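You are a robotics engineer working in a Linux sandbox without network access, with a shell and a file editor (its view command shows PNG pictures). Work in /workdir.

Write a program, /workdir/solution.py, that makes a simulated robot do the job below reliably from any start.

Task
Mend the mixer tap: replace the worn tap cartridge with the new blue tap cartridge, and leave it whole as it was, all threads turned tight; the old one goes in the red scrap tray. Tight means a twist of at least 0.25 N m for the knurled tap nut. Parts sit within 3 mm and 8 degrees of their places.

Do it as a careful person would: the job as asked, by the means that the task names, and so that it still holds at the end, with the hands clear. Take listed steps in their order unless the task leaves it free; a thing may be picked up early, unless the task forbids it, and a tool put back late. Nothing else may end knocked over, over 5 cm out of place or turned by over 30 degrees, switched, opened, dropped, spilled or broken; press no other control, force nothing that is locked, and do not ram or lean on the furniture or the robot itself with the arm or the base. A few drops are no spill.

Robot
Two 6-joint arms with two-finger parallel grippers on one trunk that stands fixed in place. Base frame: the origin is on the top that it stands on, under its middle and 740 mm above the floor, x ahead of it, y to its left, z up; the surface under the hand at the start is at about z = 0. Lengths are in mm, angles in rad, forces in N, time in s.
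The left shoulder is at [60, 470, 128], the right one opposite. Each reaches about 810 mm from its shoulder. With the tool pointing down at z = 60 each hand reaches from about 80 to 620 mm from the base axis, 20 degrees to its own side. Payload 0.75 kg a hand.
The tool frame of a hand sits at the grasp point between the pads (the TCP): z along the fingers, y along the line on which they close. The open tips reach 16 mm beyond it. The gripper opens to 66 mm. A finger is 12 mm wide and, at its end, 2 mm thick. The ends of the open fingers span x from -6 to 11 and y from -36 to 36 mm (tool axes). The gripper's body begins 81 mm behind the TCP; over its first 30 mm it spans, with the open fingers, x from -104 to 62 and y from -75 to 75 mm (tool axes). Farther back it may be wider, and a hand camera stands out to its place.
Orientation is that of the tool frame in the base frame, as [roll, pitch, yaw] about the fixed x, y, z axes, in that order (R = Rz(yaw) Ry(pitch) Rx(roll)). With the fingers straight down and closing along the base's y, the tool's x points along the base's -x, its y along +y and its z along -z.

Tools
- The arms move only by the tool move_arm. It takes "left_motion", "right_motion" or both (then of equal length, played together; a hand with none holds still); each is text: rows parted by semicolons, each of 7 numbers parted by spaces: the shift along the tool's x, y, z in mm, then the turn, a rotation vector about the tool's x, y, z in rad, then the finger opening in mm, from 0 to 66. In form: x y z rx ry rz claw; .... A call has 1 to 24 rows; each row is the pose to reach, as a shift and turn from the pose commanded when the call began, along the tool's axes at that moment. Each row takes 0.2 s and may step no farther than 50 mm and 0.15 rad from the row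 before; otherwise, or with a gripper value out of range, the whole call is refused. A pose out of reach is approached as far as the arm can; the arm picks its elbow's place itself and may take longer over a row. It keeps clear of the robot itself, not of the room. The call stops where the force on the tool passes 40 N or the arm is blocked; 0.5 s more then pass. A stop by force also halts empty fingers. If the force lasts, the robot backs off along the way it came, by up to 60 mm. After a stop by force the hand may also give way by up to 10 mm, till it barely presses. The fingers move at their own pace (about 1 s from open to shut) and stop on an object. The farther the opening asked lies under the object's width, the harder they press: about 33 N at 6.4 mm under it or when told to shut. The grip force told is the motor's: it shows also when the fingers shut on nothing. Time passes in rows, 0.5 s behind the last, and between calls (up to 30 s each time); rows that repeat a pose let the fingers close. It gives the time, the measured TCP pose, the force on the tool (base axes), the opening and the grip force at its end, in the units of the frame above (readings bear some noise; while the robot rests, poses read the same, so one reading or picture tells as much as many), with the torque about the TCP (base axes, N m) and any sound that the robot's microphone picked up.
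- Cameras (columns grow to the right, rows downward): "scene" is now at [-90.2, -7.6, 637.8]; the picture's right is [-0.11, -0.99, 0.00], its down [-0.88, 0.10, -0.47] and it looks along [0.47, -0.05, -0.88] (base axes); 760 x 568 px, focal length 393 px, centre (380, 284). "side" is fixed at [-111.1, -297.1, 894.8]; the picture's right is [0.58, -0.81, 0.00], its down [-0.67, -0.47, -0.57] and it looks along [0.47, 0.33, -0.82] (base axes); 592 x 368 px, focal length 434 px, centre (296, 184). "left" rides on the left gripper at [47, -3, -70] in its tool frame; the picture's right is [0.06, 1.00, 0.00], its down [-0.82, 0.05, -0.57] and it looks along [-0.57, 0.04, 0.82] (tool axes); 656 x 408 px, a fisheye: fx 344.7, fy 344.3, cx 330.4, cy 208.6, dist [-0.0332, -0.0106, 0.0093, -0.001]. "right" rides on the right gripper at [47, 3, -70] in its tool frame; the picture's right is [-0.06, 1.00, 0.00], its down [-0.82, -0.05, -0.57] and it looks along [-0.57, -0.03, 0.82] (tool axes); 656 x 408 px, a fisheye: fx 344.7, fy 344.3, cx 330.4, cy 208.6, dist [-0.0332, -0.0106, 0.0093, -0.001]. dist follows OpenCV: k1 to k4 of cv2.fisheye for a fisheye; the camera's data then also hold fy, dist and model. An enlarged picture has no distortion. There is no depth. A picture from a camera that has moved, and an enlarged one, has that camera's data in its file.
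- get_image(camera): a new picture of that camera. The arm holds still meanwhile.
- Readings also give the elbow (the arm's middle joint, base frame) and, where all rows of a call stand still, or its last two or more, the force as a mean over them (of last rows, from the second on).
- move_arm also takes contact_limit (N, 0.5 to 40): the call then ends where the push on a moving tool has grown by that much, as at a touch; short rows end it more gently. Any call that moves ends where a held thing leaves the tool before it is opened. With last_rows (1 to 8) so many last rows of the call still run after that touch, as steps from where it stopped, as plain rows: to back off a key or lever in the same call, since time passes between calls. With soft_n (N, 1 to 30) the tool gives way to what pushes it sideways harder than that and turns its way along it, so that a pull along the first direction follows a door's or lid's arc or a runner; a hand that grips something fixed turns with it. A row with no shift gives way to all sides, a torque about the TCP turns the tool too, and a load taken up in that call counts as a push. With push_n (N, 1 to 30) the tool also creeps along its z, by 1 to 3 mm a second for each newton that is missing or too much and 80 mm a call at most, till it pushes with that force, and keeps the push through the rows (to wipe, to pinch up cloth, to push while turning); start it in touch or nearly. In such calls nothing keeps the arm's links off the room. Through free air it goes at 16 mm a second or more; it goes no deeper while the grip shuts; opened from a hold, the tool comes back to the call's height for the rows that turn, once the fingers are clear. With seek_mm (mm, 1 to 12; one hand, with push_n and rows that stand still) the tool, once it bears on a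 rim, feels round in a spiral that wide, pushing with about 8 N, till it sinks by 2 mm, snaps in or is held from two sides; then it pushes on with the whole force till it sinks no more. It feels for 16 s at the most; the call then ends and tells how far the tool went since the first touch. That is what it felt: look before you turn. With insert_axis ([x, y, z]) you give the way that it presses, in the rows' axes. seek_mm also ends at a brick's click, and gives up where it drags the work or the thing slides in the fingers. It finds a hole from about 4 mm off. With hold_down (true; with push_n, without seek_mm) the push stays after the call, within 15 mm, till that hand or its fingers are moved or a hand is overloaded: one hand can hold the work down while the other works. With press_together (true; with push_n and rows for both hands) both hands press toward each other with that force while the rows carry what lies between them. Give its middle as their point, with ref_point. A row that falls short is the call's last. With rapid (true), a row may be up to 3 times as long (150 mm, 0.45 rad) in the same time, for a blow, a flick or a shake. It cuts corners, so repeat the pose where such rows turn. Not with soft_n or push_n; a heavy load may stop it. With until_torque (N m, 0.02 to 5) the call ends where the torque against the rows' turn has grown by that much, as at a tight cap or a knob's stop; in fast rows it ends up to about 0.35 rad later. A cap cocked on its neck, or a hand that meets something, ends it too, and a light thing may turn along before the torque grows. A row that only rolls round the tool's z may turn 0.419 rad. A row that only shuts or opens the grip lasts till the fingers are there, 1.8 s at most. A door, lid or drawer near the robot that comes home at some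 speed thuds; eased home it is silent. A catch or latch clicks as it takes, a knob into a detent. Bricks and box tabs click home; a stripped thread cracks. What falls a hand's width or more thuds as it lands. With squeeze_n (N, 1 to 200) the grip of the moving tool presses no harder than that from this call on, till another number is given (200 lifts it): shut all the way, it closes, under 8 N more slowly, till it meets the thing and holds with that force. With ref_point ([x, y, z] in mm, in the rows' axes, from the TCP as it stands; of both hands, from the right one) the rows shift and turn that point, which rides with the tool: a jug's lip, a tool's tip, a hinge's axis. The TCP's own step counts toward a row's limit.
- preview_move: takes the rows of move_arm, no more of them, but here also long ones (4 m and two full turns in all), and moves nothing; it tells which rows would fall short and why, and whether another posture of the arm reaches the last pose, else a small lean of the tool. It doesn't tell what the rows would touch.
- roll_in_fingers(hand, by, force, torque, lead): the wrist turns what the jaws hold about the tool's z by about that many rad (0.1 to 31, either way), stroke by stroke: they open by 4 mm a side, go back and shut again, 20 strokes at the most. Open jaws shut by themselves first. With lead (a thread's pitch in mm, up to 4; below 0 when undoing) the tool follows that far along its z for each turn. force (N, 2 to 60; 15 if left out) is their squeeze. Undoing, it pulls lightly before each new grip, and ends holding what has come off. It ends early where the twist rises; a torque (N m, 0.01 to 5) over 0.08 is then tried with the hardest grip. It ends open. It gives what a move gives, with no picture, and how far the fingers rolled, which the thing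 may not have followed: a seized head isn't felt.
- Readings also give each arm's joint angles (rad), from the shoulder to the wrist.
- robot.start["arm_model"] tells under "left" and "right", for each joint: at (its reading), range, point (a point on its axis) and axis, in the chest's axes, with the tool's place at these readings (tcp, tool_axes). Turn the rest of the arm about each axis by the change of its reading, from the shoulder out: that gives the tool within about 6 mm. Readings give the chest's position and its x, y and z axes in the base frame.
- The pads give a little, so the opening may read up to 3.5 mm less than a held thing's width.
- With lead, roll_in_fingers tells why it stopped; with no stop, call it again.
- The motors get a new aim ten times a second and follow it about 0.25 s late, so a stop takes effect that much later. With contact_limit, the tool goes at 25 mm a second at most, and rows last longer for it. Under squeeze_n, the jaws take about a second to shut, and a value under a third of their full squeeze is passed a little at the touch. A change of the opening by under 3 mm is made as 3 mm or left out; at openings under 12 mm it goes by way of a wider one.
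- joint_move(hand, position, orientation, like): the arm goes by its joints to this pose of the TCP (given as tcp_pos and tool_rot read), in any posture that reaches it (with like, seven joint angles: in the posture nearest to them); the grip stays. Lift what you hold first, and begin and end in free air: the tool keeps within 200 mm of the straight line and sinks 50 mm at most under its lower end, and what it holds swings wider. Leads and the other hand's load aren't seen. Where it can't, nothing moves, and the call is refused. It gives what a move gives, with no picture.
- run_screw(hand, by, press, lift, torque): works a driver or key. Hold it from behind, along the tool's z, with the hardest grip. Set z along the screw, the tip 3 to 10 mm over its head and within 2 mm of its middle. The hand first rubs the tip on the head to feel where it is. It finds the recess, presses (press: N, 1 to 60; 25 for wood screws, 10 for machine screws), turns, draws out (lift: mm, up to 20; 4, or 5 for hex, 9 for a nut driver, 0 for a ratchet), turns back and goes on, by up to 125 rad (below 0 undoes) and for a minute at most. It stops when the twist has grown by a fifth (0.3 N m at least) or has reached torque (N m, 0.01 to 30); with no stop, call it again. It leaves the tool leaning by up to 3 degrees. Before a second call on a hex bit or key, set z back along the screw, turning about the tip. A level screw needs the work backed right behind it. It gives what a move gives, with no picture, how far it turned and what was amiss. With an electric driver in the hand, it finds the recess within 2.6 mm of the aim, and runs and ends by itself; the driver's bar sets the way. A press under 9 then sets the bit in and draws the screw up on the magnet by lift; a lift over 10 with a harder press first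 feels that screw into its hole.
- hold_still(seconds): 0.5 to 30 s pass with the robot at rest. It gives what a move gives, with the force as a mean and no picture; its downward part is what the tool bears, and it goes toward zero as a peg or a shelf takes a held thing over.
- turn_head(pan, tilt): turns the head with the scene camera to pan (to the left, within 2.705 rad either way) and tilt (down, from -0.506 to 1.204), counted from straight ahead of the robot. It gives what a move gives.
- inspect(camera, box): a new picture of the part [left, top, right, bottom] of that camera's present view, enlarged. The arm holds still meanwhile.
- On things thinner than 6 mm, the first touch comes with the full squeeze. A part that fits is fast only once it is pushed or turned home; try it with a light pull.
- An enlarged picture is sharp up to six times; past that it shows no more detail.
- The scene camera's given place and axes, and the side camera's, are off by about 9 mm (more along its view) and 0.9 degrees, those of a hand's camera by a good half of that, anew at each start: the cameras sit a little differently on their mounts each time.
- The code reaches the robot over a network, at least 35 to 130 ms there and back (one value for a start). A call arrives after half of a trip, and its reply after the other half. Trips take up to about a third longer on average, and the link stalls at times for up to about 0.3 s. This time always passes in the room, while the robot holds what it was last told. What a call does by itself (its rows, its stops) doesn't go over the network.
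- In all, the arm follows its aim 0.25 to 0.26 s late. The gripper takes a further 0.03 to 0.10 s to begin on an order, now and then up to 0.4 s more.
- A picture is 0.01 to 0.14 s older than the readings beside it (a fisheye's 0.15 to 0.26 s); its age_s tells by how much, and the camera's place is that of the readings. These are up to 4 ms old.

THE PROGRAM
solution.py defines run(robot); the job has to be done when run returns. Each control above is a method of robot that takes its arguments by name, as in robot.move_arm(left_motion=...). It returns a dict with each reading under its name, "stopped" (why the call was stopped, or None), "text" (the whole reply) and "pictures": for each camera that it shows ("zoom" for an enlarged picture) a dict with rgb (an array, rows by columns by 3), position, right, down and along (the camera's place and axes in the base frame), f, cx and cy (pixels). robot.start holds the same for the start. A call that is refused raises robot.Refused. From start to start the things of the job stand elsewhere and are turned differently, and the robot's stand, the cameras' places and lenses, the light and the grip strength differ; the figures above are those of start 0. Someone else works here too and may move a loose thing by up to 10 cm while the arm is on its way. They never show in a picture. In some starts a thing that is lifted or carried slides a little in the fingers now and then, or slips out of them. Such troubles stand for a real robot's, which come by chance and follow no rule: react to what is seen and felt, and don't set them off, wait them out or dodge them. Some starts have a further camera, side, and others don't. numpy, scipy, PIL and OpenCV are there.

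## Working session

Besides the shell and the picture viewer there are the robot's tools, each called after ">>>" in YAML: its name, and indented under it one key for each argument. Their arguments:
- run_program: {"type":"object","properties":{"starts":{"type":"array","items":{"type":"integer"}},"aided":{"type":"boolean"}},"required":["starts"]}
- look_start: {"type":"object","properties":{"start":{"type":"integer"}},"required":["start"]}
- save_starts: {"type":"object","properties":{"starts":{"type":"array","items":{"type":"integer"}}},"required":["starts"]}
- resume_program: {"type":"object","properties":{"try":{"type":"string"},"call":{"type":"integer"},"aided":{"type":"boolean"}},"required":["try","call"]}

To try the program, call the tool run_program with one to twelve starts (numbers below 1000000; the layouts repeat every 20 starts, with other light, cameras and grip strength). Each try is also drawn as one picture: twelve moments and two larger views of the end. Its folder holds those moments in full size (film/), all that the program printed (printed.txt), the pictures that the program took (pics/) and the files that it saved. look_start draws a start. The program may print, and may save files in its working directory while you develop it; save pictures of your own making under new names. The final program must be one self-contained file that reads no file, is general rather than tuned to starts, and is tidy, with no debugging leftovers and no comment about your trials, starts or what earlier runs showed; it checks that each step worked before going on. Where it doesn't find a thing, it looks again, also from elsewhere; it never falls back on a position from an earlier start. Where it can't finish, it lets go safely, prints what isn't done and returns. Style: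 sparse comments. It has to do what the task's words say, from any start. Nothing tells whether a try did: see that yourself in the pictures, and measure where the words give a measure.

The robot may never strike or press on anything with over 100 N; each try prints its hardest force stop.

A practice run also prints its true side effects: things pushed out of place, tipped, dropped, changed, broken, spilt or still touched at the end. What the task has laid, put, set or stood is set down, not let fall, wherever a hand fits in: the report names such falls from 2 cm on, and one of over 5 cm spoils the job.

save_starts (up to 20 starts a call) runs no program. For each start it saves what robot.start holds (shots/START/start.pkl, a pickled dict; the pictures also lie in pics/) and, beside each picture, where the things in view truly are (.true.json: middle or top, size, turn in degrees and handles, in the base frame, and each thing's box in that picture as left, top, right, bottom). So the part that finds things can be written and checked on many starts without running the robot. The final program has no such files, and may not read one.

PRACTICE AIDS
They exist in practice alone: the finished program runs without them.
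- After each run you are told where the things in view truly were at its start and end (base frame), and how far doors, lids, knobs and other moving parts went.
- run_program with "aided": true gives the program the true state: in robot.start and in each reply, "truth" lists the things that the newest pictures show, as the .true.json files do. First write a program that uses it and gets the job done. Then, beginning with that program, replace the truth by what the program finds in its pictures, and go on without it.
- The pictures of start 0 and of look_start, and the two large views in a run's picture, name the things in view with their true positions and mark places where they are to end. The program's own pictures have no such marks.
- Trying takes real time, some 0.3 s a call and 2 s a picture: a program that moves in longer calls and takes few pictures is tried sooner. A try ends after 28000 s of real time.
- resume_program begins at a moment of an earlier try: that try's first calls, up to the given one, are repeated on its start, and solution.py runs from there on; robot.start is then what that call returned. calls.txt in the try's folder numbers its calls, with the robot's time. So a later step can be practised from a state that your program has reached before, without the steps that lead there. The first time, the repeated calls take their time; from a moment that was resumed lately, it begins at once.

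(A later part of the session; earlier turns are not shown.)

```bash
cd /workdir && cat src/g_job.py
```

```text
# ---------------------------------------------------------------- the job

WIDE = [110, 0, 550, 240]
IN_HAND = (20, 0.5, 20, 0.008, 0.2, 0.02)
HEAD_POSES = ((-0.25, 1.1), (0.35, 1.1), (-0.8, 1.1))
TRAY, TRAY_FLOOR = np.array([65.0, 75.0, 25.0]), 4.0
POST = np.array([[[-60, -35, 0], [30, 35, 600]], [[-48, -48, 0], [48, 48, 20]]])
FOOT = np.array([[[-150, -100, 0], [100, 100, 18]], [[-65, -65, 0], [65, 65, 170]]])
Way = collections.namedtuple("Way", "arm spot grasp opening side")


class Job:
    def __init__(self, robot):
        self.robot, self.mishaps = robot, (Trouble, robot.Refused, ValueError)
        self.right, self.left = Arm(robot, "right"), Arm(robot, "left")
        self.parts = self.worn, self.nut, self.ring, self.dome, self.lever, self.new = parts()
        self.stack = list(self.parts[:-1])
        self.tap = self.tray = self.hold = self.perch = None
        self.head = np.eye(4)
        self.before, self.misses = [], []

    @property
    def top(self):
        return max([128] + [part.seat + part.shape.height for part in self.stack])

    def level(self, p):
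        """The height of what a part at that place rests on: the board, the tray or the table."""
        within = lambda X, size: (abs(apply(inv(X), p)[:2]) < size[:2]).all()
        return BOARD[2] * within(self.tap, BOARD) + TRAY_FLOOR * within(self.tray, TRAY)

    # ------------------------------------------------------------ looking with the head

    def scene(self, point=None, half=0):
        """The head's picture, or its enlargement round a point."""
        if point is None:
            view = self.overview = View(self.robot.get_image(camera="scene")["pictures"]["scene"])
            self.lens = view.T
            view.T = view.T @ self.head
            return view
        whole = self.overview
        r = half * whole.f / norm(point - whole.T[:3, 3]) * np.array([1.34, 1])
        c = np.clip(whole.project(point), r, np.array([whole.w, whole.h]) - r)
        view = View(self.robot.inspect(camera="scene", box=[int(a) for a in (*(c - r), *(c + r))])["pictures"]["zoom"])
        view.T = whole.T @ inv(self.lens) @ view.T
        view.fresh = sample(whole.fresh, view.within(whole))
        return view

    def head_views(self):
        for pan, tilt in HEAD_POSES:
            self.robot.turn_head(pan=pan, tilt=tilt)
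            self.robot.hold_still(seconds=0.5)
            yield self.scene()

    def look_round(self, look, name):
        for view in self.head_views():
            if (found := look(view)) is not None:
                return found
        raise Trouble(f"the {name} was not found")

    def find_tap(self, whole):
        board = guess_board(whole)
        if board is None:
            return None
        view, found = self.scene(board[:3, 3] + 60 * UP, 150), []
        for quarter in range(4):
            fit = fit_board(view, inv(board @ spin(quarter * np.pi / 2)) @ view.T, 2, False)
            if fit:
                seen = view.T @ inv(fit[0])
                found.append((seen, fit_shape(view, WHOLE_TAP, seen, seen, np.array([1, 1, 1, 0.01, 0.01, 0.02]))[1]))
        say("tap candidates", [(round(f[1], 2), show(f[0])) for f in found])
        if not found:
            return None
        seen = best(found)[0]
        tap = upright(seen[:3, 3] * [1, 1, 0], heading(seen))
        self.head = inv(self.lens) @ tap @ inv(seen) @ self.lens
        return tap

    def find_tray(self, whole):
        for place in blobs(whole, whole.mask("red"), 10, 9000, 40000):
            return upright(place * [1, 1, 0], heading(self.tap))
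        return None

    # ------------------------------------------------------------ finding a loose part

    def suspects(self, view, part, before=None):
        """Where something shows that is not accounted for, nearest first to where the part last was."""
        board, tray, *others = (view.covered(apply(X, block(*zip(low - 2, high + 2, (2, 2, 2))))) for X, low, high in self.boxes(part))
        plain = view.mask("mat") + board * view.mask("wood") + tray * view.mask("red") > 0
        fresh = (~plain if before is None else changes(view, before)) & ~np.any(others, 0)
        own = view.mask("brass" if part.colour in ("warm", "wood") else part.colour) > 0
        view.fresh = cv2.dilate(cleaned(fresh, 2), np.ones((7, 7) if view is self.overview else (25, 25))).astype(np.float32)
        places = []
        for mask in (own & fresh & ~plain, fresh):
            for place in blobs(view, cleaned(mask, 3), 20, 120, 7500):
                likely = before is not None or place[0] > 0 and norm(place) > 90 and sample(self.leaflet, cell(place)[None, None]) > 0
                if likely and norm(place - self.tap[:3, 3]) < 600 and all(norm(place - p) > 20 for p in places):
                    places.append(place)
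        return sorted(places, key=lambda p: norm(p - part.last))[:5]

    def examine(self, view, part, place, rests, tilt):
        """How the part fits best near that place on each of its sides: quality, spot and side. rests: heights and slants to try."""
        found, own = [], view.mask(part.colour) * view.fresh * view.covered(place + block(*[(-45, 45, 2)] * 2, (0, 0, 1)))
        for side, shape in enumerate(part.sides):
            centre, guesses = (shape.points.min(0) + shape.points.max(0)) / 2, []
            for height, slant in rests:
                seen = pose(turn(slant), view.on_plane(view.project(place), height + centre[2]))
                for yaw in [heading(self.tap)] if part.spins(side) else np.arange(0, 2 * np.pi, 7 / norm(shape.points - centre, axis=1).max()):
                    guesses.append(scan(view, shape, seen @ spin(yaw) @ shift(*-centre), (21, 21, 0, 0, 0, 0), 3.5))
            for guess, _ in sorted(guesses, key=lambda g: -g[1])[:4]:
                span = (4, 4, 0, 0, 0, 0 if part.spins(side) else 0.15)
                X, quality = fit_part(view, shape, part.colour, guess, span, (20, 20, 1, tilt, tilt, 1 if span[5] else 0.001))
                quality *= 0.6 + 0.4 * own[view.covered(apply(X, 1.1 * shape.points - 0.1 * centre))].sum() / (own.sum() + 1)
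                doubt = 0.1 * sum(norm(apply(X, centre) - T[:3, 3]) < 30 for T in self.misses)
                if guess[2, 2] > 0.999:
                    X = upright([*X[:2, 3], self.level(apply(X, centre))], heading(X))
                    doubt += 0.2 * (abs(X[2, 3] - guess[2, 3]) > 5)
                found.append((quality - min(doubt, 0.2) - 0.4 * (tilt - 0.02), X, side))
        say("search", part.name, place, tilt, " ".join(f"{max(f[0] for f in found if f[2] == k):.2f}" for k in range(len(part.sides))), show(max(found, key=lambda f: f[0])[1]), self.robot.true(part))
        return found

    def poses(self, view, part, place, tilt):
        """Fits of the part near that place: lying level, or else leaning on the board's edge."""
        levels = {self.level(place + d) for d in block((-15, 15, 2), (-15, 15, 2), (0, 0, 1))}
        found = self.examine(view, part, place, [(level, 0 * UP) for level in levels], tilt)
        p = apply(inv(self.tap), place)[:2]
        k = np.argmax(abs(p) - BOARD[:2])
        if abs(abs(p[k]) - BOARD[k]) < 35 and max(fit[0] for fit in found) < 0.58:
            edge = np.cross(UP, np.sign(p[k]) * self.tap[:3, k])
            found += self.examine(view, part, place, [(BOARD[2] / 2, angle * edge) for angle in (0.22, 0.45)], 0.15)
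        return found

    def sightings(self, part):
        """Fits of the part at all that may be it, as seen by the head and then by the hands."""
        for view, before in zip(self.head_views(), self.before):
            self.bare, self.leaflet = from_above(view, "mat") > 0.5, from_leaflet(view)
            for reference in (before, None) if part is self.new else (before,):
                for place in self.suspects(view, part, reference):
                    yield self.poses(self.scene(place, 80), part, place, 0.02)
        for arm, x, y in ((self.right, -60, -110), (self.right, -60, 90), (self.right, -190, -130), (self.left, -90, 200)):
            above = self.tap @ downward([x, y, 260])
            if arm.posture(above) is not None:
                self.travel(arm, above)
                view = arm.picture(WIDE)
                self.park(arm)
                for place in self.suspects(view, part):
                    yield self.poses(view, part, place, 0.04)

    def search(self, part):
        self.park(self.right)
        self.park(self.left)
        found = [(0.3, None, 0)]
        for count, fits in enumerate(self.sightings(part)):
            found = sorted(found + fits, key=lambda fit: -fit[0])
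            if found[0][0] > max(0.45, 0.62 - 0.03 * count):
                break
        self.robot.turn_head(pan=HEAD_POSES[0][0], tilt=HEAD_POSES[0][1])
        if found[0][1] is None:
            raise Trouble(f"the {part.name} was not found")
        part.lay(*found[0][1:])

    # ------------------------------------------------------------ looking with a hand

    def sight(self, span=3):
        """A hand picture over the tap; the board in it corrects the arm's pose."""
        arm = self.right
        view = arm.picture(WIDE)
        fit = fit_board(view, inv(self.tap) @ view.T, span, self.lever not in self.stack + [arm.load])
        before = arm.T
        if fit:
            arm.learn(self.tap @ fit[0], fit[1])
            view.T = arm.T @ arm.mount
        say("   sight", "jump " + str(gap(before, arm.T)[:3]) if fit else "NO BOARD", "tool", show(inv(self.tap) @ arm.T @ pose(DOWN)))
        return view

    def in_hand(self, arm, view):
        """Measures how the part sits in the fingers, for it may slide."""
        part, fits = arm.load, [(arm.T @ self.hold, 0.38)]
        for sunk, span, doubt in ((0, (3, 0, 3, 0, 0.08, 0), 0), (9, (7, 0, 14, 0, 0.16, 0), 0.04), (5, (10, 0, 18, 0, 0.6, 0), 0.06)):
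            X, quality = fit_part(view, part.shape, part.colour, shift(z=-sunk) @ arm.T @ self.hold, span, IN_HAND)
            fits.append((X, quality - doubt))
            if best(fits)[1] > 0.52:
                break
        self.hold = inv(arm.T) @ best(fits)[0]
        say("   in hand", part.name, show(part.grasp @ self.hold), round(best(fits)[1], 2), "at", show(inv(self.tap) @ best(fits)[0]), self.robot.true(part, self.tap), [round(float(f[1]), 2) for f in fits[1:]])

    def on_table(self, arm, view, part, guess, reach):
        spins = part.spins(part.side)
        tilt = 0.1 if guess[2, 2] < 0.99 else 0.012 if arm.sightings and arm.T[2, 2] < -0.93 else 0.05
        X, quality = fit_part(view, part.sides[part.side], part.colour, guess,
                              (reach, reach, reach / 3, 0, 0, 0 if spins else min(0.2, reach / 60)), (20, 20, 20, tilt, tilt, 0.001 if spins else 1))
        say("   on table", part.name, show(X), round(quality, 2), self.robot.true(part))
        if quality < (0.33 if part.side else 0.4):
            return None
        if not arm.sightings:
            arm.learn(guess @ inv(X) @ view.T, np.diag([0.1] * 3 + [4000] * 3))
            X, view.T = arm.T @ arm.mount @ inv(view.T) @ X, arm.T @ arm.mount
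        return X

    def on_tap(self, part, leans=()):
        """Looks down on the tap for the part: its pose on or above its seat, perhaps with one of the leans, or None."""
        self.travel(self.right, self.tap @ downward([0, 0, np.clip(self.right.T[2, 3], self.top + 35, self.top + 75)]))
        view, yaw, shape = self.sight(), 0.0 if part.round else 1.0, part.shape
        fit = lambda guess, reach, tilt: fit_part(view, shape, part.colour, guess, (reach, reach, 4, 0, 0, yaw * reach / 20),
                                                  (20, 20, 20, tilt, tilt, yaw + 0.001))
        X, quality = fit(self.tap @ shift(z=part.seat), 3, 0.01)
        if quality < 0.6:
            raised = [self.tap @ shift(z=part.seat + height) for height in np.arange(4, part.entry + 24, 8)]
            cocked = [scan(view, shape, T @ pose(p=shape.middle) @ spin(a) @ pitch(lean) @ spin(-a) @ pose(p=-shape.middle), (21, 21, 0, 0, 0, 0), 3.5)
                      for T in raised for lean in leans for a in np.arange(8) * np.pi / 4]
            raised += [T for T, _ in sorted(cocked, key=lambda guess: -guess[1])[:6]]
            X, quality = best([(X, quality + 0.1)] + [fit(T, 7, 0.1) for T in raised])
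        say("   SEATED", part.name, show(inv(self.tap @ shift(z=part.seat)) @ X), round(quality, 2), self.robot.true(part, self.tap))
        return X if quality - 0.1 * sum(norm(gap(X, T)[:3]) < 8 for T in self.misses) > 0.53 else None

    # ------------------------------------------------------------ room

    def boxes(self, part):
        """What stands about, other than the part: each a pose with the low and the high corner."""
        column = np.array([28, 28, self.top])
        fixed = [(self.tap, BOARD * [-1, -1, 0], BOARD), (self.tray, TRAY * [-1, -1, 0], TRAY),
                 (self.tap, column * [-1, -1, 0], column), (self.tap, SPOUT * [1, -1, 0.7], SPOUT * [0, 1, 1])]
        loose = [(p.spot, p.sides[p.side].points) for p in self.parts if p.spot is not None and p is not part]
        loose += [(self.tap @ shift(z=self.lever.seat), LEVER.points)] * (self.lever in self.stack)
        return fixed + [(X, points.min(0), points.max(0)) for X, points in loose]

    def obstacles(self, part):
        """The same with the robot's own post and its arms' feet."""
        feet = [(pose(p=arm.shoulder * [1, 1, 0]), *box) for arm in (self.right, self.left) for box in FOOT]
        return self.boxes(part) + feet + [(np.eye(4), *box) for box in POST]

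    def room(self, T, opening, part):
        """How far the hand at T keeps from everything but the part; the fingers may come close to what is under them."""
        points = apply(T, hand_points(opening))
        points[:, 2] += 8 * (points[:, 2] < 30)
        if points[:, 2].min() < 7:
            return 0.0
        return min(sample(self.leaflet, cell(points)[None]).min(), *(from_box(points, *box).min() for box in self.obstacles(part)))

    def stance(self, part, side):
        """The held part's pose on a spot from which it comes to rest on that side, without the hand leaning too far."""
        rest = part.sides[side].frame
        fingers = (rest @ inv(self.hold))[:3, 2]
        for lean in (0.78, 0.65, 0.5, 0.35):
            excess = max(0, np.arccos(-fingers[2].clip(-1, 1)) - lean)
            frame = part.shape.resting(pose(turn(excess * unit(np.cross(UP, fingers) + 1e-9))) @ rest).frame
            if apply(frame @ inv(self.hold), hand_points(66))[:, 2].min() > -2:
                break
        return frame

    def spot_costs(self, part, arms):
        """For each cell of the table: the room round it, and what speaks against putting the part there."""
        view = self.scene()
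        things = sum(from_above(view, colour) for colour in ("blue", "red", "warm")) > 0.5
        free = (self.bare & ~things) | (from_above(view, "mat") > 0.5)
        room = distance(cv2.medianBlur(free.astype(np.uint8), 3))
< truncated lines 256-349 >
...sp[2, 2] < -0.99
            if keyed:
                goal = goal @ shift(x=-20) @ pitch(0.35)
            if reach > 10:
                self.travel(arm, goal)
                arm.settle(goal, 4, 2)
            elif not arm.descend(goal, 2 if height else 1):
                return False
            view = arm.picture(WIDE)
            seen = self.on_table(arm, view, part, X, reach)
            if seen is None and (reach > 10 or not part.side):
                return False
            X = X if seen is None else seen
            if keyed and (angle := lug_angle(view, X)):
                part.lay(upright([*X[:2, 3], way.spot[2, 3]], heading(X) + angle), 0)
                return False
        return arm.descend(X @ grasp, 1)

    def pick_up(self, part, way):
        arm, shape = way.arm, part.sides[part.side]
        part.spot, arm.claw = None, way.opening
        self.misses.append(way.spot @ way.grasp)
        if not (self.line_up(part, way) and self.grip(arm, part, inv(shape.frame) @ way.grasp)):
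            self.let_go(arm, way.opening, 40)
            return False
        self.misses = []
        p = apply(inv(self.tap), way.spot[:3, 3]) * [1, 1, 0]
        away = self.tap[:3, :3] @ (p - np.clip(p, SPOUT * [1, -1, 0], SPOUT * [0, 1, 0]))
        aside = away * max(0, 45 / (norm(away) + 1) - 1)
        arm.glide(*(pose(p=lift) @ arm.T for lift in (12 * UP, aside + 14 * UP, aside + 30 * UP)), step=10, rest=1)
        self.in_hand(arm, arm.picture(WIDE))
        return True

    def set_down(self, arm, spot, side=0):
        part = arm.load
        goal = lambda height: shift(z=height) @ spot @ self.stance(part, side) @ inv(self.hold)
        self.travel(arm, goal(22))
        self.in_hand(arm, arm.picture(WIDE))
        arm.descend(goal(6), 4)
        for _ in range(5):
            before = arm.T
            arm.press(4, 5)
            X = arm.T @ self.hold @ inv(self.stance(part, side))
            if gap(arm.T, before)[2] < 1.5 and X[2, 3] < spot[2, 3] + 6:
                break
        say("   down", show(X), self.robot.true(part))
        part.lay(upright([*X[:2, 3], spot[2, 3]], heading(X)), side)
        self.let_go(arm, gape(arm.held), 38 - np.clip(apply(self.hold, part.shape.points)[:, 2].min(), -45, 0))

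    def fetch(self, arm, part):
        """Ends with the part in this arm's fingers, held the way it goes on the tap."""
        other = self.left if arm is self.right else self.right
        for _ in range(10):
            if part.spot is None:
                self.search(part)
            for way in self.ways(part, part.spot, part.side, (arm, other)):
                self.park(other if way.arm is arm else arm)
                if way.arm.reaches(way.spot @ way.grasp):
                    break
            else:
                self.misses.append(part.spot)
                part.spot = None
                raise Trouble(f"the {part.name} is out of reach")
            say("   grasp", way.arm.side, show(way.grasp @ inv(part.sides[part.side].frame @ part.grasp)), part.side, way.side, way.opening)
            if self.pick_up(part, way):
                tipped = part.side
                if way.arm is arm and not tipped and norm(rotvec((part.grasp @ self.hold)[:3, :3])) < 0.2:
                    return
                self.set_down(way.arm, self.free_spot(part, way.side, (way.arm, way.arm if way.side else arm)), way.side)
                if tipped and part.shape is CARTRIDGE:
                    part.spot = None
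        raise Trouble(f"the {part.name} could not be picked up")

    # ------------------------------------------------------------ on the tap

    def take_off(self, part):
        arm, seated = self.right, self.tap @ shift(z=part.seat)
        grasp = (seated if self.perch is None else self.perch) @ part.grasp
        arm.claw = part.opening
        self.misses += [] if self.perch is None else [self.perch]
        above = grasp @ shift(z=min(-30, grasp[2, 3] - self.top - 32))
        self.travel(arm, above)
        arm.settle(above, 2.5)
        self.sight()
        arm.descend(grasp @ shift(z=-8), 1.5)
        self.sight()
        arm.descend(grasp, 1.0)
        if part is self.nut:
            self.unscrew(grasp, 3 if self.perch is None else 0)
        elif not self.grip(arm, part, part.grasp):
            raise Lost(f"the {part.name} was not gripped")
        self.forget(part)
        self.misses = []
        free = lambda: shift(z=self.top + 14 - part.seat) @ seated @ inv(self.hold)
        arm.glide(shift(z=np.clip(gap(arm.T, free())[2], 0, 30)) @ arm.T, step=6)
        if not arm.glide(free(), step=10, rest=1):
            raise Lost(f"the {part.name} does not come off")
        self.in_hand(arm, self.sight())
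        arm.glide(free(), step=8)

    def unscrew(self, grasp, strokes):
        """Turns the nut back under a light pull; after so many strokes it tries whether it comes away."""
        arm, home = self.right, self.right.q[5]
        for stroke in range(9):
            arm.roll(2.7 - arm.q[5])
            if not self.grip(arm, self.nut, self.nut.grasp):
                raise Lost("the nut was not gripped")
            low = arm.T[2, 3]
            arm.play([arm.row(shift(z=-4))])
            arm.roll(-2.7 - arm.q[5])
            if stroke >= strokes:
                arm.glide(shift(z=16) @ arm.T, step=5)
                say("   pulled", arm.T[2, 3] - low, arm.force)
                if arm.T[2, 3] > low + 6.5 and arm.force[2] > -15:
                    arm.glide(shift(z=14) @ arm.T, step=7)
                    return arm.roll(home - arm.q[5])
                arm.glide(shift(z=-16) @ arm.T, step=8)
            arm.play([arm.row(shift(z=2.7))])
            arm.load = None
            arm.fingers(self.nut.opening)
        raise Trouble("the nut does not come off")

    def put_on(self, part):
        arm = self.right
        goal = lambda height: self.tap @ shift(z=part.seat + height) @ inv(self.hold)
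        offset = lambda: inv(self.tap @ shift(z=part.seat)) @ arm.T @ self.hold
        look = lambda: self.in_hand(arm, self.sight())
        clear = self.top + 14 - part.seat
        self.travel(arm, goal(clear + 10))
        look()
        arm.descend(goal(clear), 2)
        for attempt in range(6):
            if offset()[2, 3] > max(part.entry + 25, clear - 8):
                arm.descend(goal(clear - 11), 1.2)
            arm.descend(goal(part.entry + 7), 1)
            look()
            arm.descend(goal(part.entry + 3), 0.6)
            say("   lined up", show(offset()))
            for _ in range(6):
                before = arm.T
                arm.press(part.push, 6, **({"seek_mm": 3} if attempt else {}))
                say("   pressed", show(offset()), arm.force)
                if gap(arm.T, before)[2] < 1.5 or attempt:
                    break
            look()
            if offset()[2, 3] < (6.5 if part is self.nut else 3):
                break
            say("! stuck", show(offset()))
            arm.glide(goal(part.entry + 14), step=8, rest=1)
            look()
        else:
            raise Trouble(f"the {part.name} does not go on")
        home = arm.q[5]
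        fast = part is not self.nut or self.tighten()
        say("   tight", fast) if part is self.nut else 0
        self.stack.append(part)
        self.let_go(arm, 66, 0)
        if part is self.nut:
            arm.roll(home - arm.q[5])
        arm.glide(shift(z=self.top + 35 - goal(0)[2, 3]) @ goal(0), step=12, rest=1)
        X = self.on_tap(part)
        if not fast or X is not None and (X[2, 3] > part.seat + 3.5 or X[2, 2] < 0.992):
            raise Lost(f"the {part.name} is not home")

    def tighten(self):
        """Runs the nut down stroke by stroke, then draws it up in small steps. False if it binds early or never."""
        arm, turned, drag = self.right, 0.0, [0.05]
        for _ in range(24):
            if arm.q[5] > 2.4:
                arm.load = None
                arm.fingers(self.nut.opening)
                arm.roll(-2.7 - arm.q[5])
                slid = (self.nut.grasp @ self.hold)[2, 3]
                if slid < -4:
                    arm.glide(shift(z=slid) @ arm.T, step=6)
                if not self.grip(arm, self.nut, shift(z=slid * (slid < -4)) @ inv(self.hold)):
                    raise Lost("the nut was not gripped")
            start = arm.q[5]
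            reply = arm.roll(min(2.7, 2.55 - start), 0.25 if turned < 12 else 0.13, until_torque=0.2)
            turned += arm.q[5] - start
            say("   turned", round(turned, 2), show(inv(self.tap) @ arm.T @ pose(DOWN)), arm.torque, reply["stopped"])
            if not reply["stopped"] and arm.torque[2] < 0.3:
                drag.append(arm.torque[2])
                continue
            twists = [0.0]
            while len(twists) < 16 and arm.q[5] < 2.97 and twists[-1] < 0.45:
                arm.roll(0.03)
                twists.append(arm.torque[2] - np.median(drag))
            say("   twists", np.array(twists), np.median(drag))
            if np.sort(twists)[-2] > 0.33 or twists[-1] >= 0.45:
                return turned > 12
        return False

    # ------------------------------------------------------------ the steps

    def forget(self, part):
        self.stack = [other for other in self.stack if other is not part]
        part.spot = self.perch = None

    def take(self, arm, part):
        """Gets the part into the arm's fingers, from the tap or from the table."""
        if part in self.stack or self.perch is not None:
            self.park(self.left)
            self.take_off(part)
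            if arm is self.right:
                return
            self.set_down(self.right, self.free_spot(part, 0, (self.right, self.left)))
        self.fetch(arm, part)

    def tray_spot(self, arm):
        """A spot in the middle of the tray as the hand sees it, for the tray may have been moved."""
        for _ in range(4):
            self.travel(arm, self.tray @ shift(z=45) @ inv(self.hold))
            view = arm.picture([0, 0, 656, 300])
            depth = from_mat(view) * (from_above(view, "red", 20) > 0.5)
            away = norm(TABLE - self.tray[:3, 3], axis=-1)
            spot = np.unravel_index((np.minimum(depth, 55) - 0.2 * away).argmax(), away.shape)
            say("   tray", self.tray[:3, 3], TABLE[spot], depth[spot])
            if depth[spot] > 45 and away[spot] < 35:
                return upright(TABLE[spot] + TRAY_FLOOR * UP, heading(self.tap))
            self.park(arm)
            self.tray = self.look_round(self.find_tray, "scrap tray")
        raise Trouble("the scrap tray was not found")

    def strip(self, part):
        self.take(self.right, part)
        self.set_down(self.right, self.free_spot(part, 0, (self.right,)))

    def scrap(self, part):
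        arm = self.left
        if part.spot is None and part not in self.stack and self.perch is None:
            self.search(part)
            self.tray = self.look_round(self.find_tray, "scrap tray")
            if self.level(apply(part.spot @ part.sides[part.side].frame, part.waists[0])) == TRAY_FLOOR:
                return
        self.take(arm, part)
        self.set_down(arm, self.tray_spot(arm))
        view = arm.picture(WIDE)
        if self.on_table(arm, view, part, part.spot, 7) is None or sample(from_mat(view), cell(part.spot[None, None, :3, 3])) < 25:
            raise Lost(f"the {part.name} does not stand in the tray")
        self.park(arm)

    def mount(self, part):
        self.take(self.right, part)
        self.put_on(part)

    def free_hand(self, part, lost):
        """Puts down what is held, or opens the fingers and lifts them. True if the part may have stayed on the tap."""
        arm = self.left if self.left.load or self.left.T[2, 3] < 200 else self.right
        if arm.load and not lost:
            side = np.argmin([(shape.frame @ inv(self.hold))[2, 2] for shape in part.sides])
            self.set_down(arm, self.free_spot(part, side, (arm,)), side)
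            self.forget(part)
            return False
        near = norm(gap(arm.T, self.tap)[:2]) < 90 and arm.T[2, 3] > 120
        if lost:
            part.last = arm.T[:3, 3] * [1, 1, 0]
            self.forget(part)
        self.let_go(arm, 66 if near else gape(arm.held or 66), 0)
        arm.glide(shift(z=max(10, (self.top + 70 if near else 120) - arm.T[2, 3])) @ arm.T, step=12)
        return near or not lost

    def recover(self, part, trouble):
        lost = isinstance(trouble, Lost)
        say("! RECOVER", part.name, trouble, show(inv(self.tap) @ self.right.T))
        if self.free_hand(part, lost) and part.spot is None and part not in self.stack:
            self.park(self.left)
            self.perch = self.on_tap(part, () if lost else (0.25, 0.5))

    def persist(self, step, part):
        say({"strip": "TAKE OFF", "scrap": "SCRAP", "mount": "PUT ON"}[step.__name__], part.name)
        trouble = None
        for _ in range(7):
            try:
                if trouble:
                    self.recover(part, trouble)
                return step(part)
            except self.mishaps as error:
                trouble = error
                say(traceback.format_exc()) if not isinstance(error, Trouble) else 0
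        with contextlib.suppress(*self.mishaps):
            self.free_hand(part, isinstance(trouble, Lost))
        raise trouble

    def prepare(self):
        for arm in (self.left, self.right):
            arm.claw = 66
            for yaw in (0, 0.6, -0.6, 1.2):
                arm.glide(*arm.line(self.lookout(arm) @ spin(yaw)), rest=1)
                if arm.calibrate():
                    break
            else:
                raise Trouble(f"the {arm.side} camera does not show the fingers")
        self.tap = self.look_round(self.find_tap, "tap")
        self.tray = self.look_round(self.find_tray, "scrap tray")
        self.before = list(self.head_views())
        for part in self.parts:
            part.last = self.tap[:3, 3]
        self.search(self.new)
        self.travel(self.right, self.tap @ downward([-15, 0, 285]))
        self.sight(10)

    def mend(self):
        steps = [(f"take off the {part.name}", self.strip, part) for part in self.stack[:0:-1]]
        steps += [("put the worn cartridge in the tray", self.scrap, self.worn)]
        steps += [(f"fit the {part.name}", self.mount, part) for part in (self.new, *self.stack[1:])]
        try:
            self.prepare()
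            while steps:
                self.persist(*steps[0][1:])
                del steps[0]
            print("The tap is mended and the worn cartridge is in the tray.")
        except self.mishaps as trouble:
            print(f"Stopped: {trouble}. Not done:", "; ".join(step[0] for step in steps))
        for arm in (self.right, self.left):
            with contextlib.suppress(*self.mishaps):
                if self.tray is not None:
                    self.park(arm)


def run(robot):
    Job(robot).mend()
```

```bash
cd /workdir && sed -n 250,352p src/g_job.py
```

```text
    def spot_costs(self, part, arms):
        """For each cell of the table: the room round it, and what speaks against putting the part there."""
        view = self.scene()
        things = sum(from_above(view, colour) for colour in ("blue", "red", "warm")) > 0.5
        free = (self.bare & ~things) | (from_above(view, "mat") > 0.5)
        room = distance(cv2.medianBlur(free.astype(np.uint8), 3))
        for X, low, high in self.obstacles(part):
            room = np.minimum(room, from_box(TABLE, X, low - 200 * UP, high + 200 * UP))
        away = norm(TABLE - self.tap[:3, 3], axis=-1)
        tail = np.min([sample(room, cell(TABLE - x * self.tap[:3, 0])) + x / 4 for x in (0, 35, 70)], 0) if part is self.lever else room
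        short = lambda value, least: np.maximum(0, least - value)
        cost = 0.6 * away + 1.2 * short(away, 170) + 2 * short(tail, 65) + 20 * short(tail, 42) + short(TABLE[..., 0], 100)
        cost += short(self.leaflet, 145) + 20 * short(self.leaflet, 110) + 20 * short(norm(TABLE, axis=-1), 140)
        for arm in arms:
            reach = norm((TABLE - arm.shoulder)[..., :2], axis=-1)
            cost += 2 * short(-reach, -420) + 20 * short(-reach, -540) + short(reach, 270) + 20 * short(reach, 220)
        return room, cost

    def free_spot(self, part, side, arms):
        """Where the held part can rest on that side with room for the hand, now and when it is taken up again."""
        room, cost = self.spot_costs(part, arms)
        grasp = self.stance(part, side) @ inv(self.hold)
        for index in np.argsort(cost, axis=None)[:4000:8]:
            for yaw in (0, 1, -1, 2, -2, 3, -3, 4)[:8 if side or grasp[2, 2] > -0.8 else 1]:
                X = upright(TABLE.reshape(-1, 3)[index], heading(self.tap) + yaw * np.pi / 4)
                if sample(room, cell(apply(X, part.sides[side].points))[None]).min() > 12 \
                        and self.room(shift(z=4) @ X @ grasp, 66 if side else part.opening, part) > 14 \
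                        and all(arms[0].posture(shift(z=z) @ X @ grasp) is not None for z in (0, 70)) \
                        and any(way.side == part.after[side] for way in self.ways(part, X, side, arms[-1:])):
                    say("   spot", show(X), cost.flat[index])
                    return X
        raise Trouble(f"there is no room for the {part.name}")

    # ------------------------------------------------------------ moving

    def travel(self, arm, goal):
        """To the goal, over whatever stands in between."""
        points = np.vstack([hand_points(arm.claw)] + ([apply(self.hold, arm.load.shape.points)] if arm.load else []))
        for margin in (0, 40):
            path = arm.line(goal)
            for T in path:
                P = apply(T, points)
                floor = np.full(len(P), 46.0 if arm.load else 105.0)
                for X, low, high in self.boxes(arm.load):
                    aside = from_box(P, X, low - 999 * UP, high + 999 * UP)
                    floor = np.maximum(floor, X[2, 3] + high[2] + 24 - 2 * np.maximum(0, aside - 30))
                wrist = apply(T, [0, 0, -200]) - arm.shoulder
                highest = np.sqrt(max(0, 585 ** 2 - wrist[:2] @ wrist[:2])) - wrist[2]
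                T[2, 3] += min(max(0, (floor + margin - P[:, 2]).max()), highest)
            if arm.glide(*(path if len(path) > 2 else []), goal, rest=1) or norm(gap(arm.T, goal)[:3]) < 12:
                return
            say("! travel", arm.reply["text"][-200:])
        raise Trouble(f"the {arm.side} arm was stopped on its way")

    @staticmethod
    def lookout(arm):
        return downward([280, np.sign(arm.shoulder[1]) * 410, 300])

    def park(self, arm):
        if norm(gap(arm.T, self.lookout(arm))[:3]) > 100:
            self.travel(arm, self.lookout(arm))

    def grip(self, arm, part, grasp):
        """Asks the fingers no farther shut than their full force needs."""
        width = part.width(grasp)
        arm.fingers(width - 10 if width > 22 else 0, 1)
        self.hold, arm.held = inv(grasp), arm.width
        arm.load = part if max(2.5, width - 5) < arm.width < width + 6.5 else None
        return arm.load is not None

    @staticmethod
    def let_go(arm, opening, lift):
        before, arm.load = arm.T, None
        arm.fingers(opening, 1)
        arm.glide(before @ shift(z=-lift), step=12, rest=1)

    # ------------------------------------------------------------ on the table

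    def ways(self, part, spot, side, arms):
        """The ways to pick the part up that leave room for the hand and suit the joints, the best first."""
        options, turns = [], np.arange(-5, 7) * np.pi / 6 if part.spins(side) else [0]
        for cost, grasp, after in part.grasps(side):
            width = part.width(inv(part.sides[side].frame) @ grasp)
            for angle, opening in itertools.product(turns, {gape(width), min(66, width + 10)}):
                X = spot @ spin(angle)
                room = self.room(X @ grasp, opening, part)
                tried = sum(norm(gap(X @ grasp, other) * [1, 1, 1, 60, 60, 60]) < 25 for other in self.misses)
                total = cost + abs(angle) / 2 + 6 * tried + 3 * max(0, 7 - room) + (width - opening) / 8
                options += [(total + 8 * i, Way(arm, X, grasp, opening, after)) for i, arm in enumerate(arms) if room > 1]
        for _, way in sorted(options, key=lambda option: option[0]):
            if all(way.arm.posture(way.spot @ way.grasp @ shift(z=-height)) is not None for height in (0, 85)):
                yield way

    def line_up(self, part, way):
        """Brings the fingers round the part, looking three times on the way. False if it is not as expected."""
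        arm, X, grasp = way.arm, way.spot, way.grasp
        clear = np.clip(apply(inv(grasp), part.sides[part.side].points)[:, 2].min(), -45, 0) - 16
        for height, reach in ((clear - 40, 24), (clear - 6, 7), (0, 3)):
            goal = X @ grasp @ shift(z=height)
            keyed = reach > 10 and part is self.new and not part.side and grasp[2, 2] < -0.99
            if keyed:
                goal = goal @ shift(x=-20) @ pitch(0.35)
            if reach > 10:
```

```bash
cd /workdir && cat src/a_geom.py src/c_arm.py
```

```text
"""Mend the mixer tap: strip it, swap the cartridge, build it up again."""
import collections
import contextlib
import copy
import itertools
import re

import cv2
import numpy as np
from scipy.optimize import least_squares
from scipy.spatial.transform import Rotation

inv = np.linalg.inv
norm = np.linalg.norm
DOWN = np.diag([-1.0, 1.0, -1.0])
UP = np.array([0.0, 0.0, 1.0])


class Trouble(Exception):
    """A step did not work."""


class Lost(Trouble):
    """The part is no longer in the fingers."""


# ---------------------------------------------------------------- geometry

def turn(vector):
    return Rotation.from_rotvec(vector).as_matrix()


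def rotvec(R):
    return Rotation.from_matrix(R).as_rotvec()


def pose(R=np.eye(3), p=(0, 0, 0)):
    T = np.eye(4)
    T[:3, :3], T[:3, 3] = R, p
    return T


def shift(x=0.0, y=0.0, z=0.0):
    return pose(p=(x, y, z))


def nudge(v):
    return pose(turn(v[3:6]), v[:3])


def upright(p, yaw=0.0):
    return pose(turn(yaw * UP), p)


def pitch(angle):
    return pose(turn([0, angle, 0]))


def bank(angle):
    return pose(turn([angle, 0, 0]))


def spin(angle):
    return pose(turn(angle * UP))


def downward(p, yaw=0.0):
    return pose(turn(yaw * UP) @ DOWN, p)


def apply(T, points):
    return np.asarray(points, float) @ T[:3, :3].T + T[:3, 3]


def gap(A, B):
    """Shift and turn from pose A to pose B, in the outer frame's axes."""
    return np.r_[B[:3, 3] - A[:3, 3], rotvec(B[:3, :3] @ A[:3, :3].T)]


def blend(A, B, t):
    d = gap(A, B) * t
    return pose(turn(d[3:]) @ A[:3, :3], A[:3, 3] + d[:3])


def heading(T):
    return np.arctan2(T[1, 0], T[0, 0])


def wrap(a):
    return (a + np.pi) % (2 * np.pi) - np.pi


def unit(v):
    return v / norm(v, axis=-1, keepdims=True)


def block(*ranges):
    return np.stack(np.meshgrid(*[np.linspace(*r) for r in ranges]), -1).reshape(-1, len(ranges))


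# ---------------------------------------------------------------- the arm

class Arm:
    """One arm. T is its tool's true pose: the reading, corrected by what its camera has seen."""

    JOINTS = [0, 1, 3, 4, 5, 6]

    def __init__(self, robot, side):
        self.robot, self.side = robot, side
        model = robot.start["arm_model"][side]
        chest = pose(np.array(robot.start["chest axes"], float).T, robot.start["chest position"])
        self.points = apply(chest, model["point"])[self.JOINTS]
        self.directions = unit(np.array(model["axis"], float)[self.JOINTS]) @ chest[:3, :3].T
        self.zero, self.limits = np.array(model["at"])[self.JOINTS], np.array(model["range"])[self.JOINTS]
        self.shoulder = self.points[1]
        self.mount = self.load = self.held = None
        self.sightings = []
        self.errors = np.zeros(10)
        self.note(robot.start)
        self.claw = min(66.0, round(self.width))

    def note(self, reply):
        get = lambda name: reply[f"{self.side}_{name}"]
        self.reply = reply
        read = pose(Rotation.from_euler("xyz", get("tool_rot")).as_matrix(), get("tcp_pos"))
        self.q = np.array(get("joint angles"), float)[self.JOINTS]
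        self.force, self.torque = np.array(get("wrist_force")), np.array(get("wrist_torque"))
        self.width = get("grip_width")
        self.read, self.tool = read, inv(self.chain(self.q)[-1]) @ read
        self.T = self.true(self.q, self.tool, self.errors)
        return reply

    def chain(self, q):
        """How far each link has moved from where the model has it."""
        T, out = np.eye(4), []
        for R, point in zip(turn(self.directions * (q - self.zero)[:, None]), self.points):
            T = T @ pose(R, point - R @ point)
            out.append(T)
        return np.array(out)

    def true(self, q, tool, errors):
        return upright(errors[6:9], errors[9]) @ self.chain(q + errors[:6])[-1] @ tool

    def joints(self, T, q):
        """The joint readings, found from q on, at which the tool is truly at T; None if out of reach."""
        T, q = inv(upright(self.errors[6:9], self.errors[9])) @ T, q + self.errors[:6]
        for _ in range(25):
            links = self.chain(q)
            d = gap(links[-1] @ self.tool, T)
            if norm(d * [1, 1, 1, 100, 100, 100]) < 0.02:
                return q - self.errors[:6]
            axes = np.einsum("kij,kj->ki", links[:, :3, :3], self.directions)
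            points = np.einsum("kij,kj->ki", links[:, :3, :3], self.points) + links[:, :3, 3]
            step = np.linalg.lstsq(np.c_[np.cross(axes, T[:3, 3] - d[:3] - points), axes].T, d, rcond=None)[0]
            q = q + step / max(1, abs(step).max() / 0.4)
        return None

    def posture(self, T):
        """The joint readings for the tool at T with the elbow up and the wrist unflipped; None if too near a limit."""
        x, y = T[:2, 3] - self.shoulder[:2]
        bearing = np.arctan2(y, x)
        q = self.joints(T, np.array([bearing, 0.3, 1.2, 0, 1.6, bearing - np.arctan2(-T[0, 1], T[1, 1])]))
        if q is None:
            return None
        q[5] = wrap(q[5])
        margin = np.array([0.1, 0.1, 0.25, 1.3, 0.06, 0.05])
        return q if q[4] > 0.25 and (abs(q - self.limits.mean(1)) < np.ptp(self.limits, axis=1) / 2 - margin).all() else None

    def line(self, goal):
        """Poses on the straight line to the goal, turning the way round that the joints allow."""
        q = self.posture(goal)
        if q is None:
            raise Trouble(f"the {self.side} arm does not reach far enough")
        count = 2 + int(max(norm(gap(self.T, goal)[:2]) / 25, abs(q - self.q).max() / 0.3))
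        return [pose(self.true(self.q + t * (q - self.q), self.tool, self.errors)[:3, :3], blend(self.T, goal, t)[:3, 3])
                for t in np.linspace(0, 1, count)]

    def learn(self, camera, information):
        """Refits the joints' offsets to the camera poses seen so far; the newest counts most."""
        self.sightings = self.sightings[-7:] + [(self.q, self.tool, camera, np.linalg.cholesky(information).T)]
        prior = np.array([0.03] * 6 + [10, 10, 4, 0.02])
        drift = np.array([1.5] * 3 + [0.006] * 3)

        def residuals(errors):
            out = [errors / prior]
            for age, (q, tool, seen, root) in enumerate(self.sightings[::-1]):
                E = inv(seen) @ self.true(q, tool, errors) @ self.mount
                e = np.r_[E[:3, 3], rotvec(E[:3, :3])]
                out.append(e / drift / 2 if age else root @ e)
            return np.concatenate(out)

        self.errors = least_squares(residuals, self.errors, x_scale=prior, max_nfev=8).x
        self.note(self.reply)

    def motion(self, rows):
        return {f"{self.side}_motion": "; ".join(" ".join(f"{v:.4f}" for v in row) for row in rows)}

    def play(self, rows, **options):
        reply = self.note(self.robot.move_arm(**self.motion(rows), **options))
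        if self.load and self.width < max(self.claw + 2, self.held - 5):
            raise Lost(f"the {self.load.name} slipped out of the fingers")
        return reply

    def commands(self, path):
        """The poses to ask for so that the tool truly follows the path, as far as that is in reach."""
        q, out = self.q, []
        for T in path:
            q = self.joints(T, q)
            if q is None:
                break
            out.append(self.chain(q)[-1] @ self.tool)
        return out

    def row(self, E):
        return [*E[:3, 3], *rotvec(E[:3, :3]), self.claw]

    def reaches(self, T):
        """Whether the tool gets there, with a margin, without meeting the robot's own body."""
        inward = pose(p=12 * unit((self.shoulder - T[:3, 3]) * [1, 1, 0]) - 8 * UP)
        path = self.commands([shift(z=120) @ P for P in self.line(T)[1:]] + [inward @ T])
        path = path[::-1 - len(path) // 20][::-1]
        reply = self.robot.preview_move(**self.motion([self.row(inv(self.read) @ P) for P in path]))
        say("   preview", len(path), reply["text"][:300]) if "every row" not in reply["text"] else 0
        return not re.search(rf" {len(path)} \(row [^;]*body", reply["text"])

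    def glide(self, *targets, step=30.0, rest=0, **options):
        """Through the poses in straight lines, easing in and out. False if stopped on the way."""
        corners = [self.T, *targets]
        legs = [max(norm(d[:3]) / step, norm(d[3:]) / 0.125, 1e-6) for d in map(gap, corners, corners[1:])]
        ends = np.r_[0, np.cumsum(legs)]
        ramp = [0.35, 0.7] if ends[-1] > 2.5 else []
        paces = np.array(ramp + [1.0] * int(np.ceil(ends[-1] - 2 * sum(ramp))) + ramp[::-1])
        path = []
        for s in np.cumsum(paces) / paces.sum() * ends[-1]:
            k = min(np.searchsorted(ends, s) - 1, len(legs) - 1)
            path.append(blend(corners[k], corners[k + 1], (s - ends[k]) / legs[k]))
        start, wanted, path = self.read, len(path), self.commands(path)
        whole = len(path) == wanted
        path += path[-1:] * rest
        while path:
            count = len(path) if len(path) <= 23 else 18
            part, path = path[:count], path[count:]
            reply = self.play([self.row(inv(start) @ T) for T in part], **options)
            start = part[-1]
            if reply["stopped"] or "out of reach" in reply["text"]:
                return False
        return whole

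    def roll(self, angle, pace=0.4, **options):
        """Turns the wrist alone; positive is clockwise as seen from above."""
        count = int(np.ceil(abs(angle) / pace))
        return self.play([[0, 0, 0, 0, 0, angle * (i + 1) / count, self.claw] for i in range(count)], **options)

    def settle(self, target, within=0.8, tries=5):
        """Corrects by the readings until the tool rests at the target."""
        for _ in range(tries):
            d = gap(self.T, target)
            if norm(d[:3] * [1, 1, 0.4]) < within and norm(d[3:]) < 0.012 * within:
                return True
            if not self.glide(blend(self.T, target, 1.0 if norm(d[:3]) > 6 else 0.8), step=15):
                return False
        return False

    def descend(self, target, within=0.7):
        """Down in shrinking steps, so that the joints' friction keeps its sense while the aim is corrected."""
        for left in (14, 7, 3, 1):
            if left + 1.5 < apply(inv(self.T), target[:3, 3])[2] and not self.glide(target @ shift(z=-left), step=12):
                return False
        for _ in range(5):
            E = inv(self.T) @ target
            if norm(E[:2, 3]) < within and -3 < E[2, 3] < 2 and norm(rotvec(E[:3, :3])) < 0.015 * within:
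                break
            if not self.glide(target @ shift(z=max(0, -E[2, 3]) if E[2, 3] > -3 else 0)):
                return False
        return True

    def press(self, force, rows, **options):
        """Creeps straight down till it pushes with that force."""
        way = (inv(self.read) @ self.commands([shift(z=-5) @ self.T])[0])[:3, 3]
        return self.play([self.row(np.eye(4))] * rows, push_n=force, insert_axis=unit(way).tolist(), **options)

    def fingers(self, opening, rest=0, **options):
        self.claw = opening
        return self.play([[0] * 6 + [opening]] * (1 + rest), **options)

    def picture(self, box):
        view = View(self.robot.inspect(camera=self.side, box=box)["pictures"]["zoom"])
        if self.mount is not None:
            view.T = self.T @ self.mount
        return view

    def calibrate(self):
        view = self.picture([140, 70, 520, 290])
        self.mount = fit_mount(view, inv(self.read) @ view.T, self.width)
        return self.mount is not None
```

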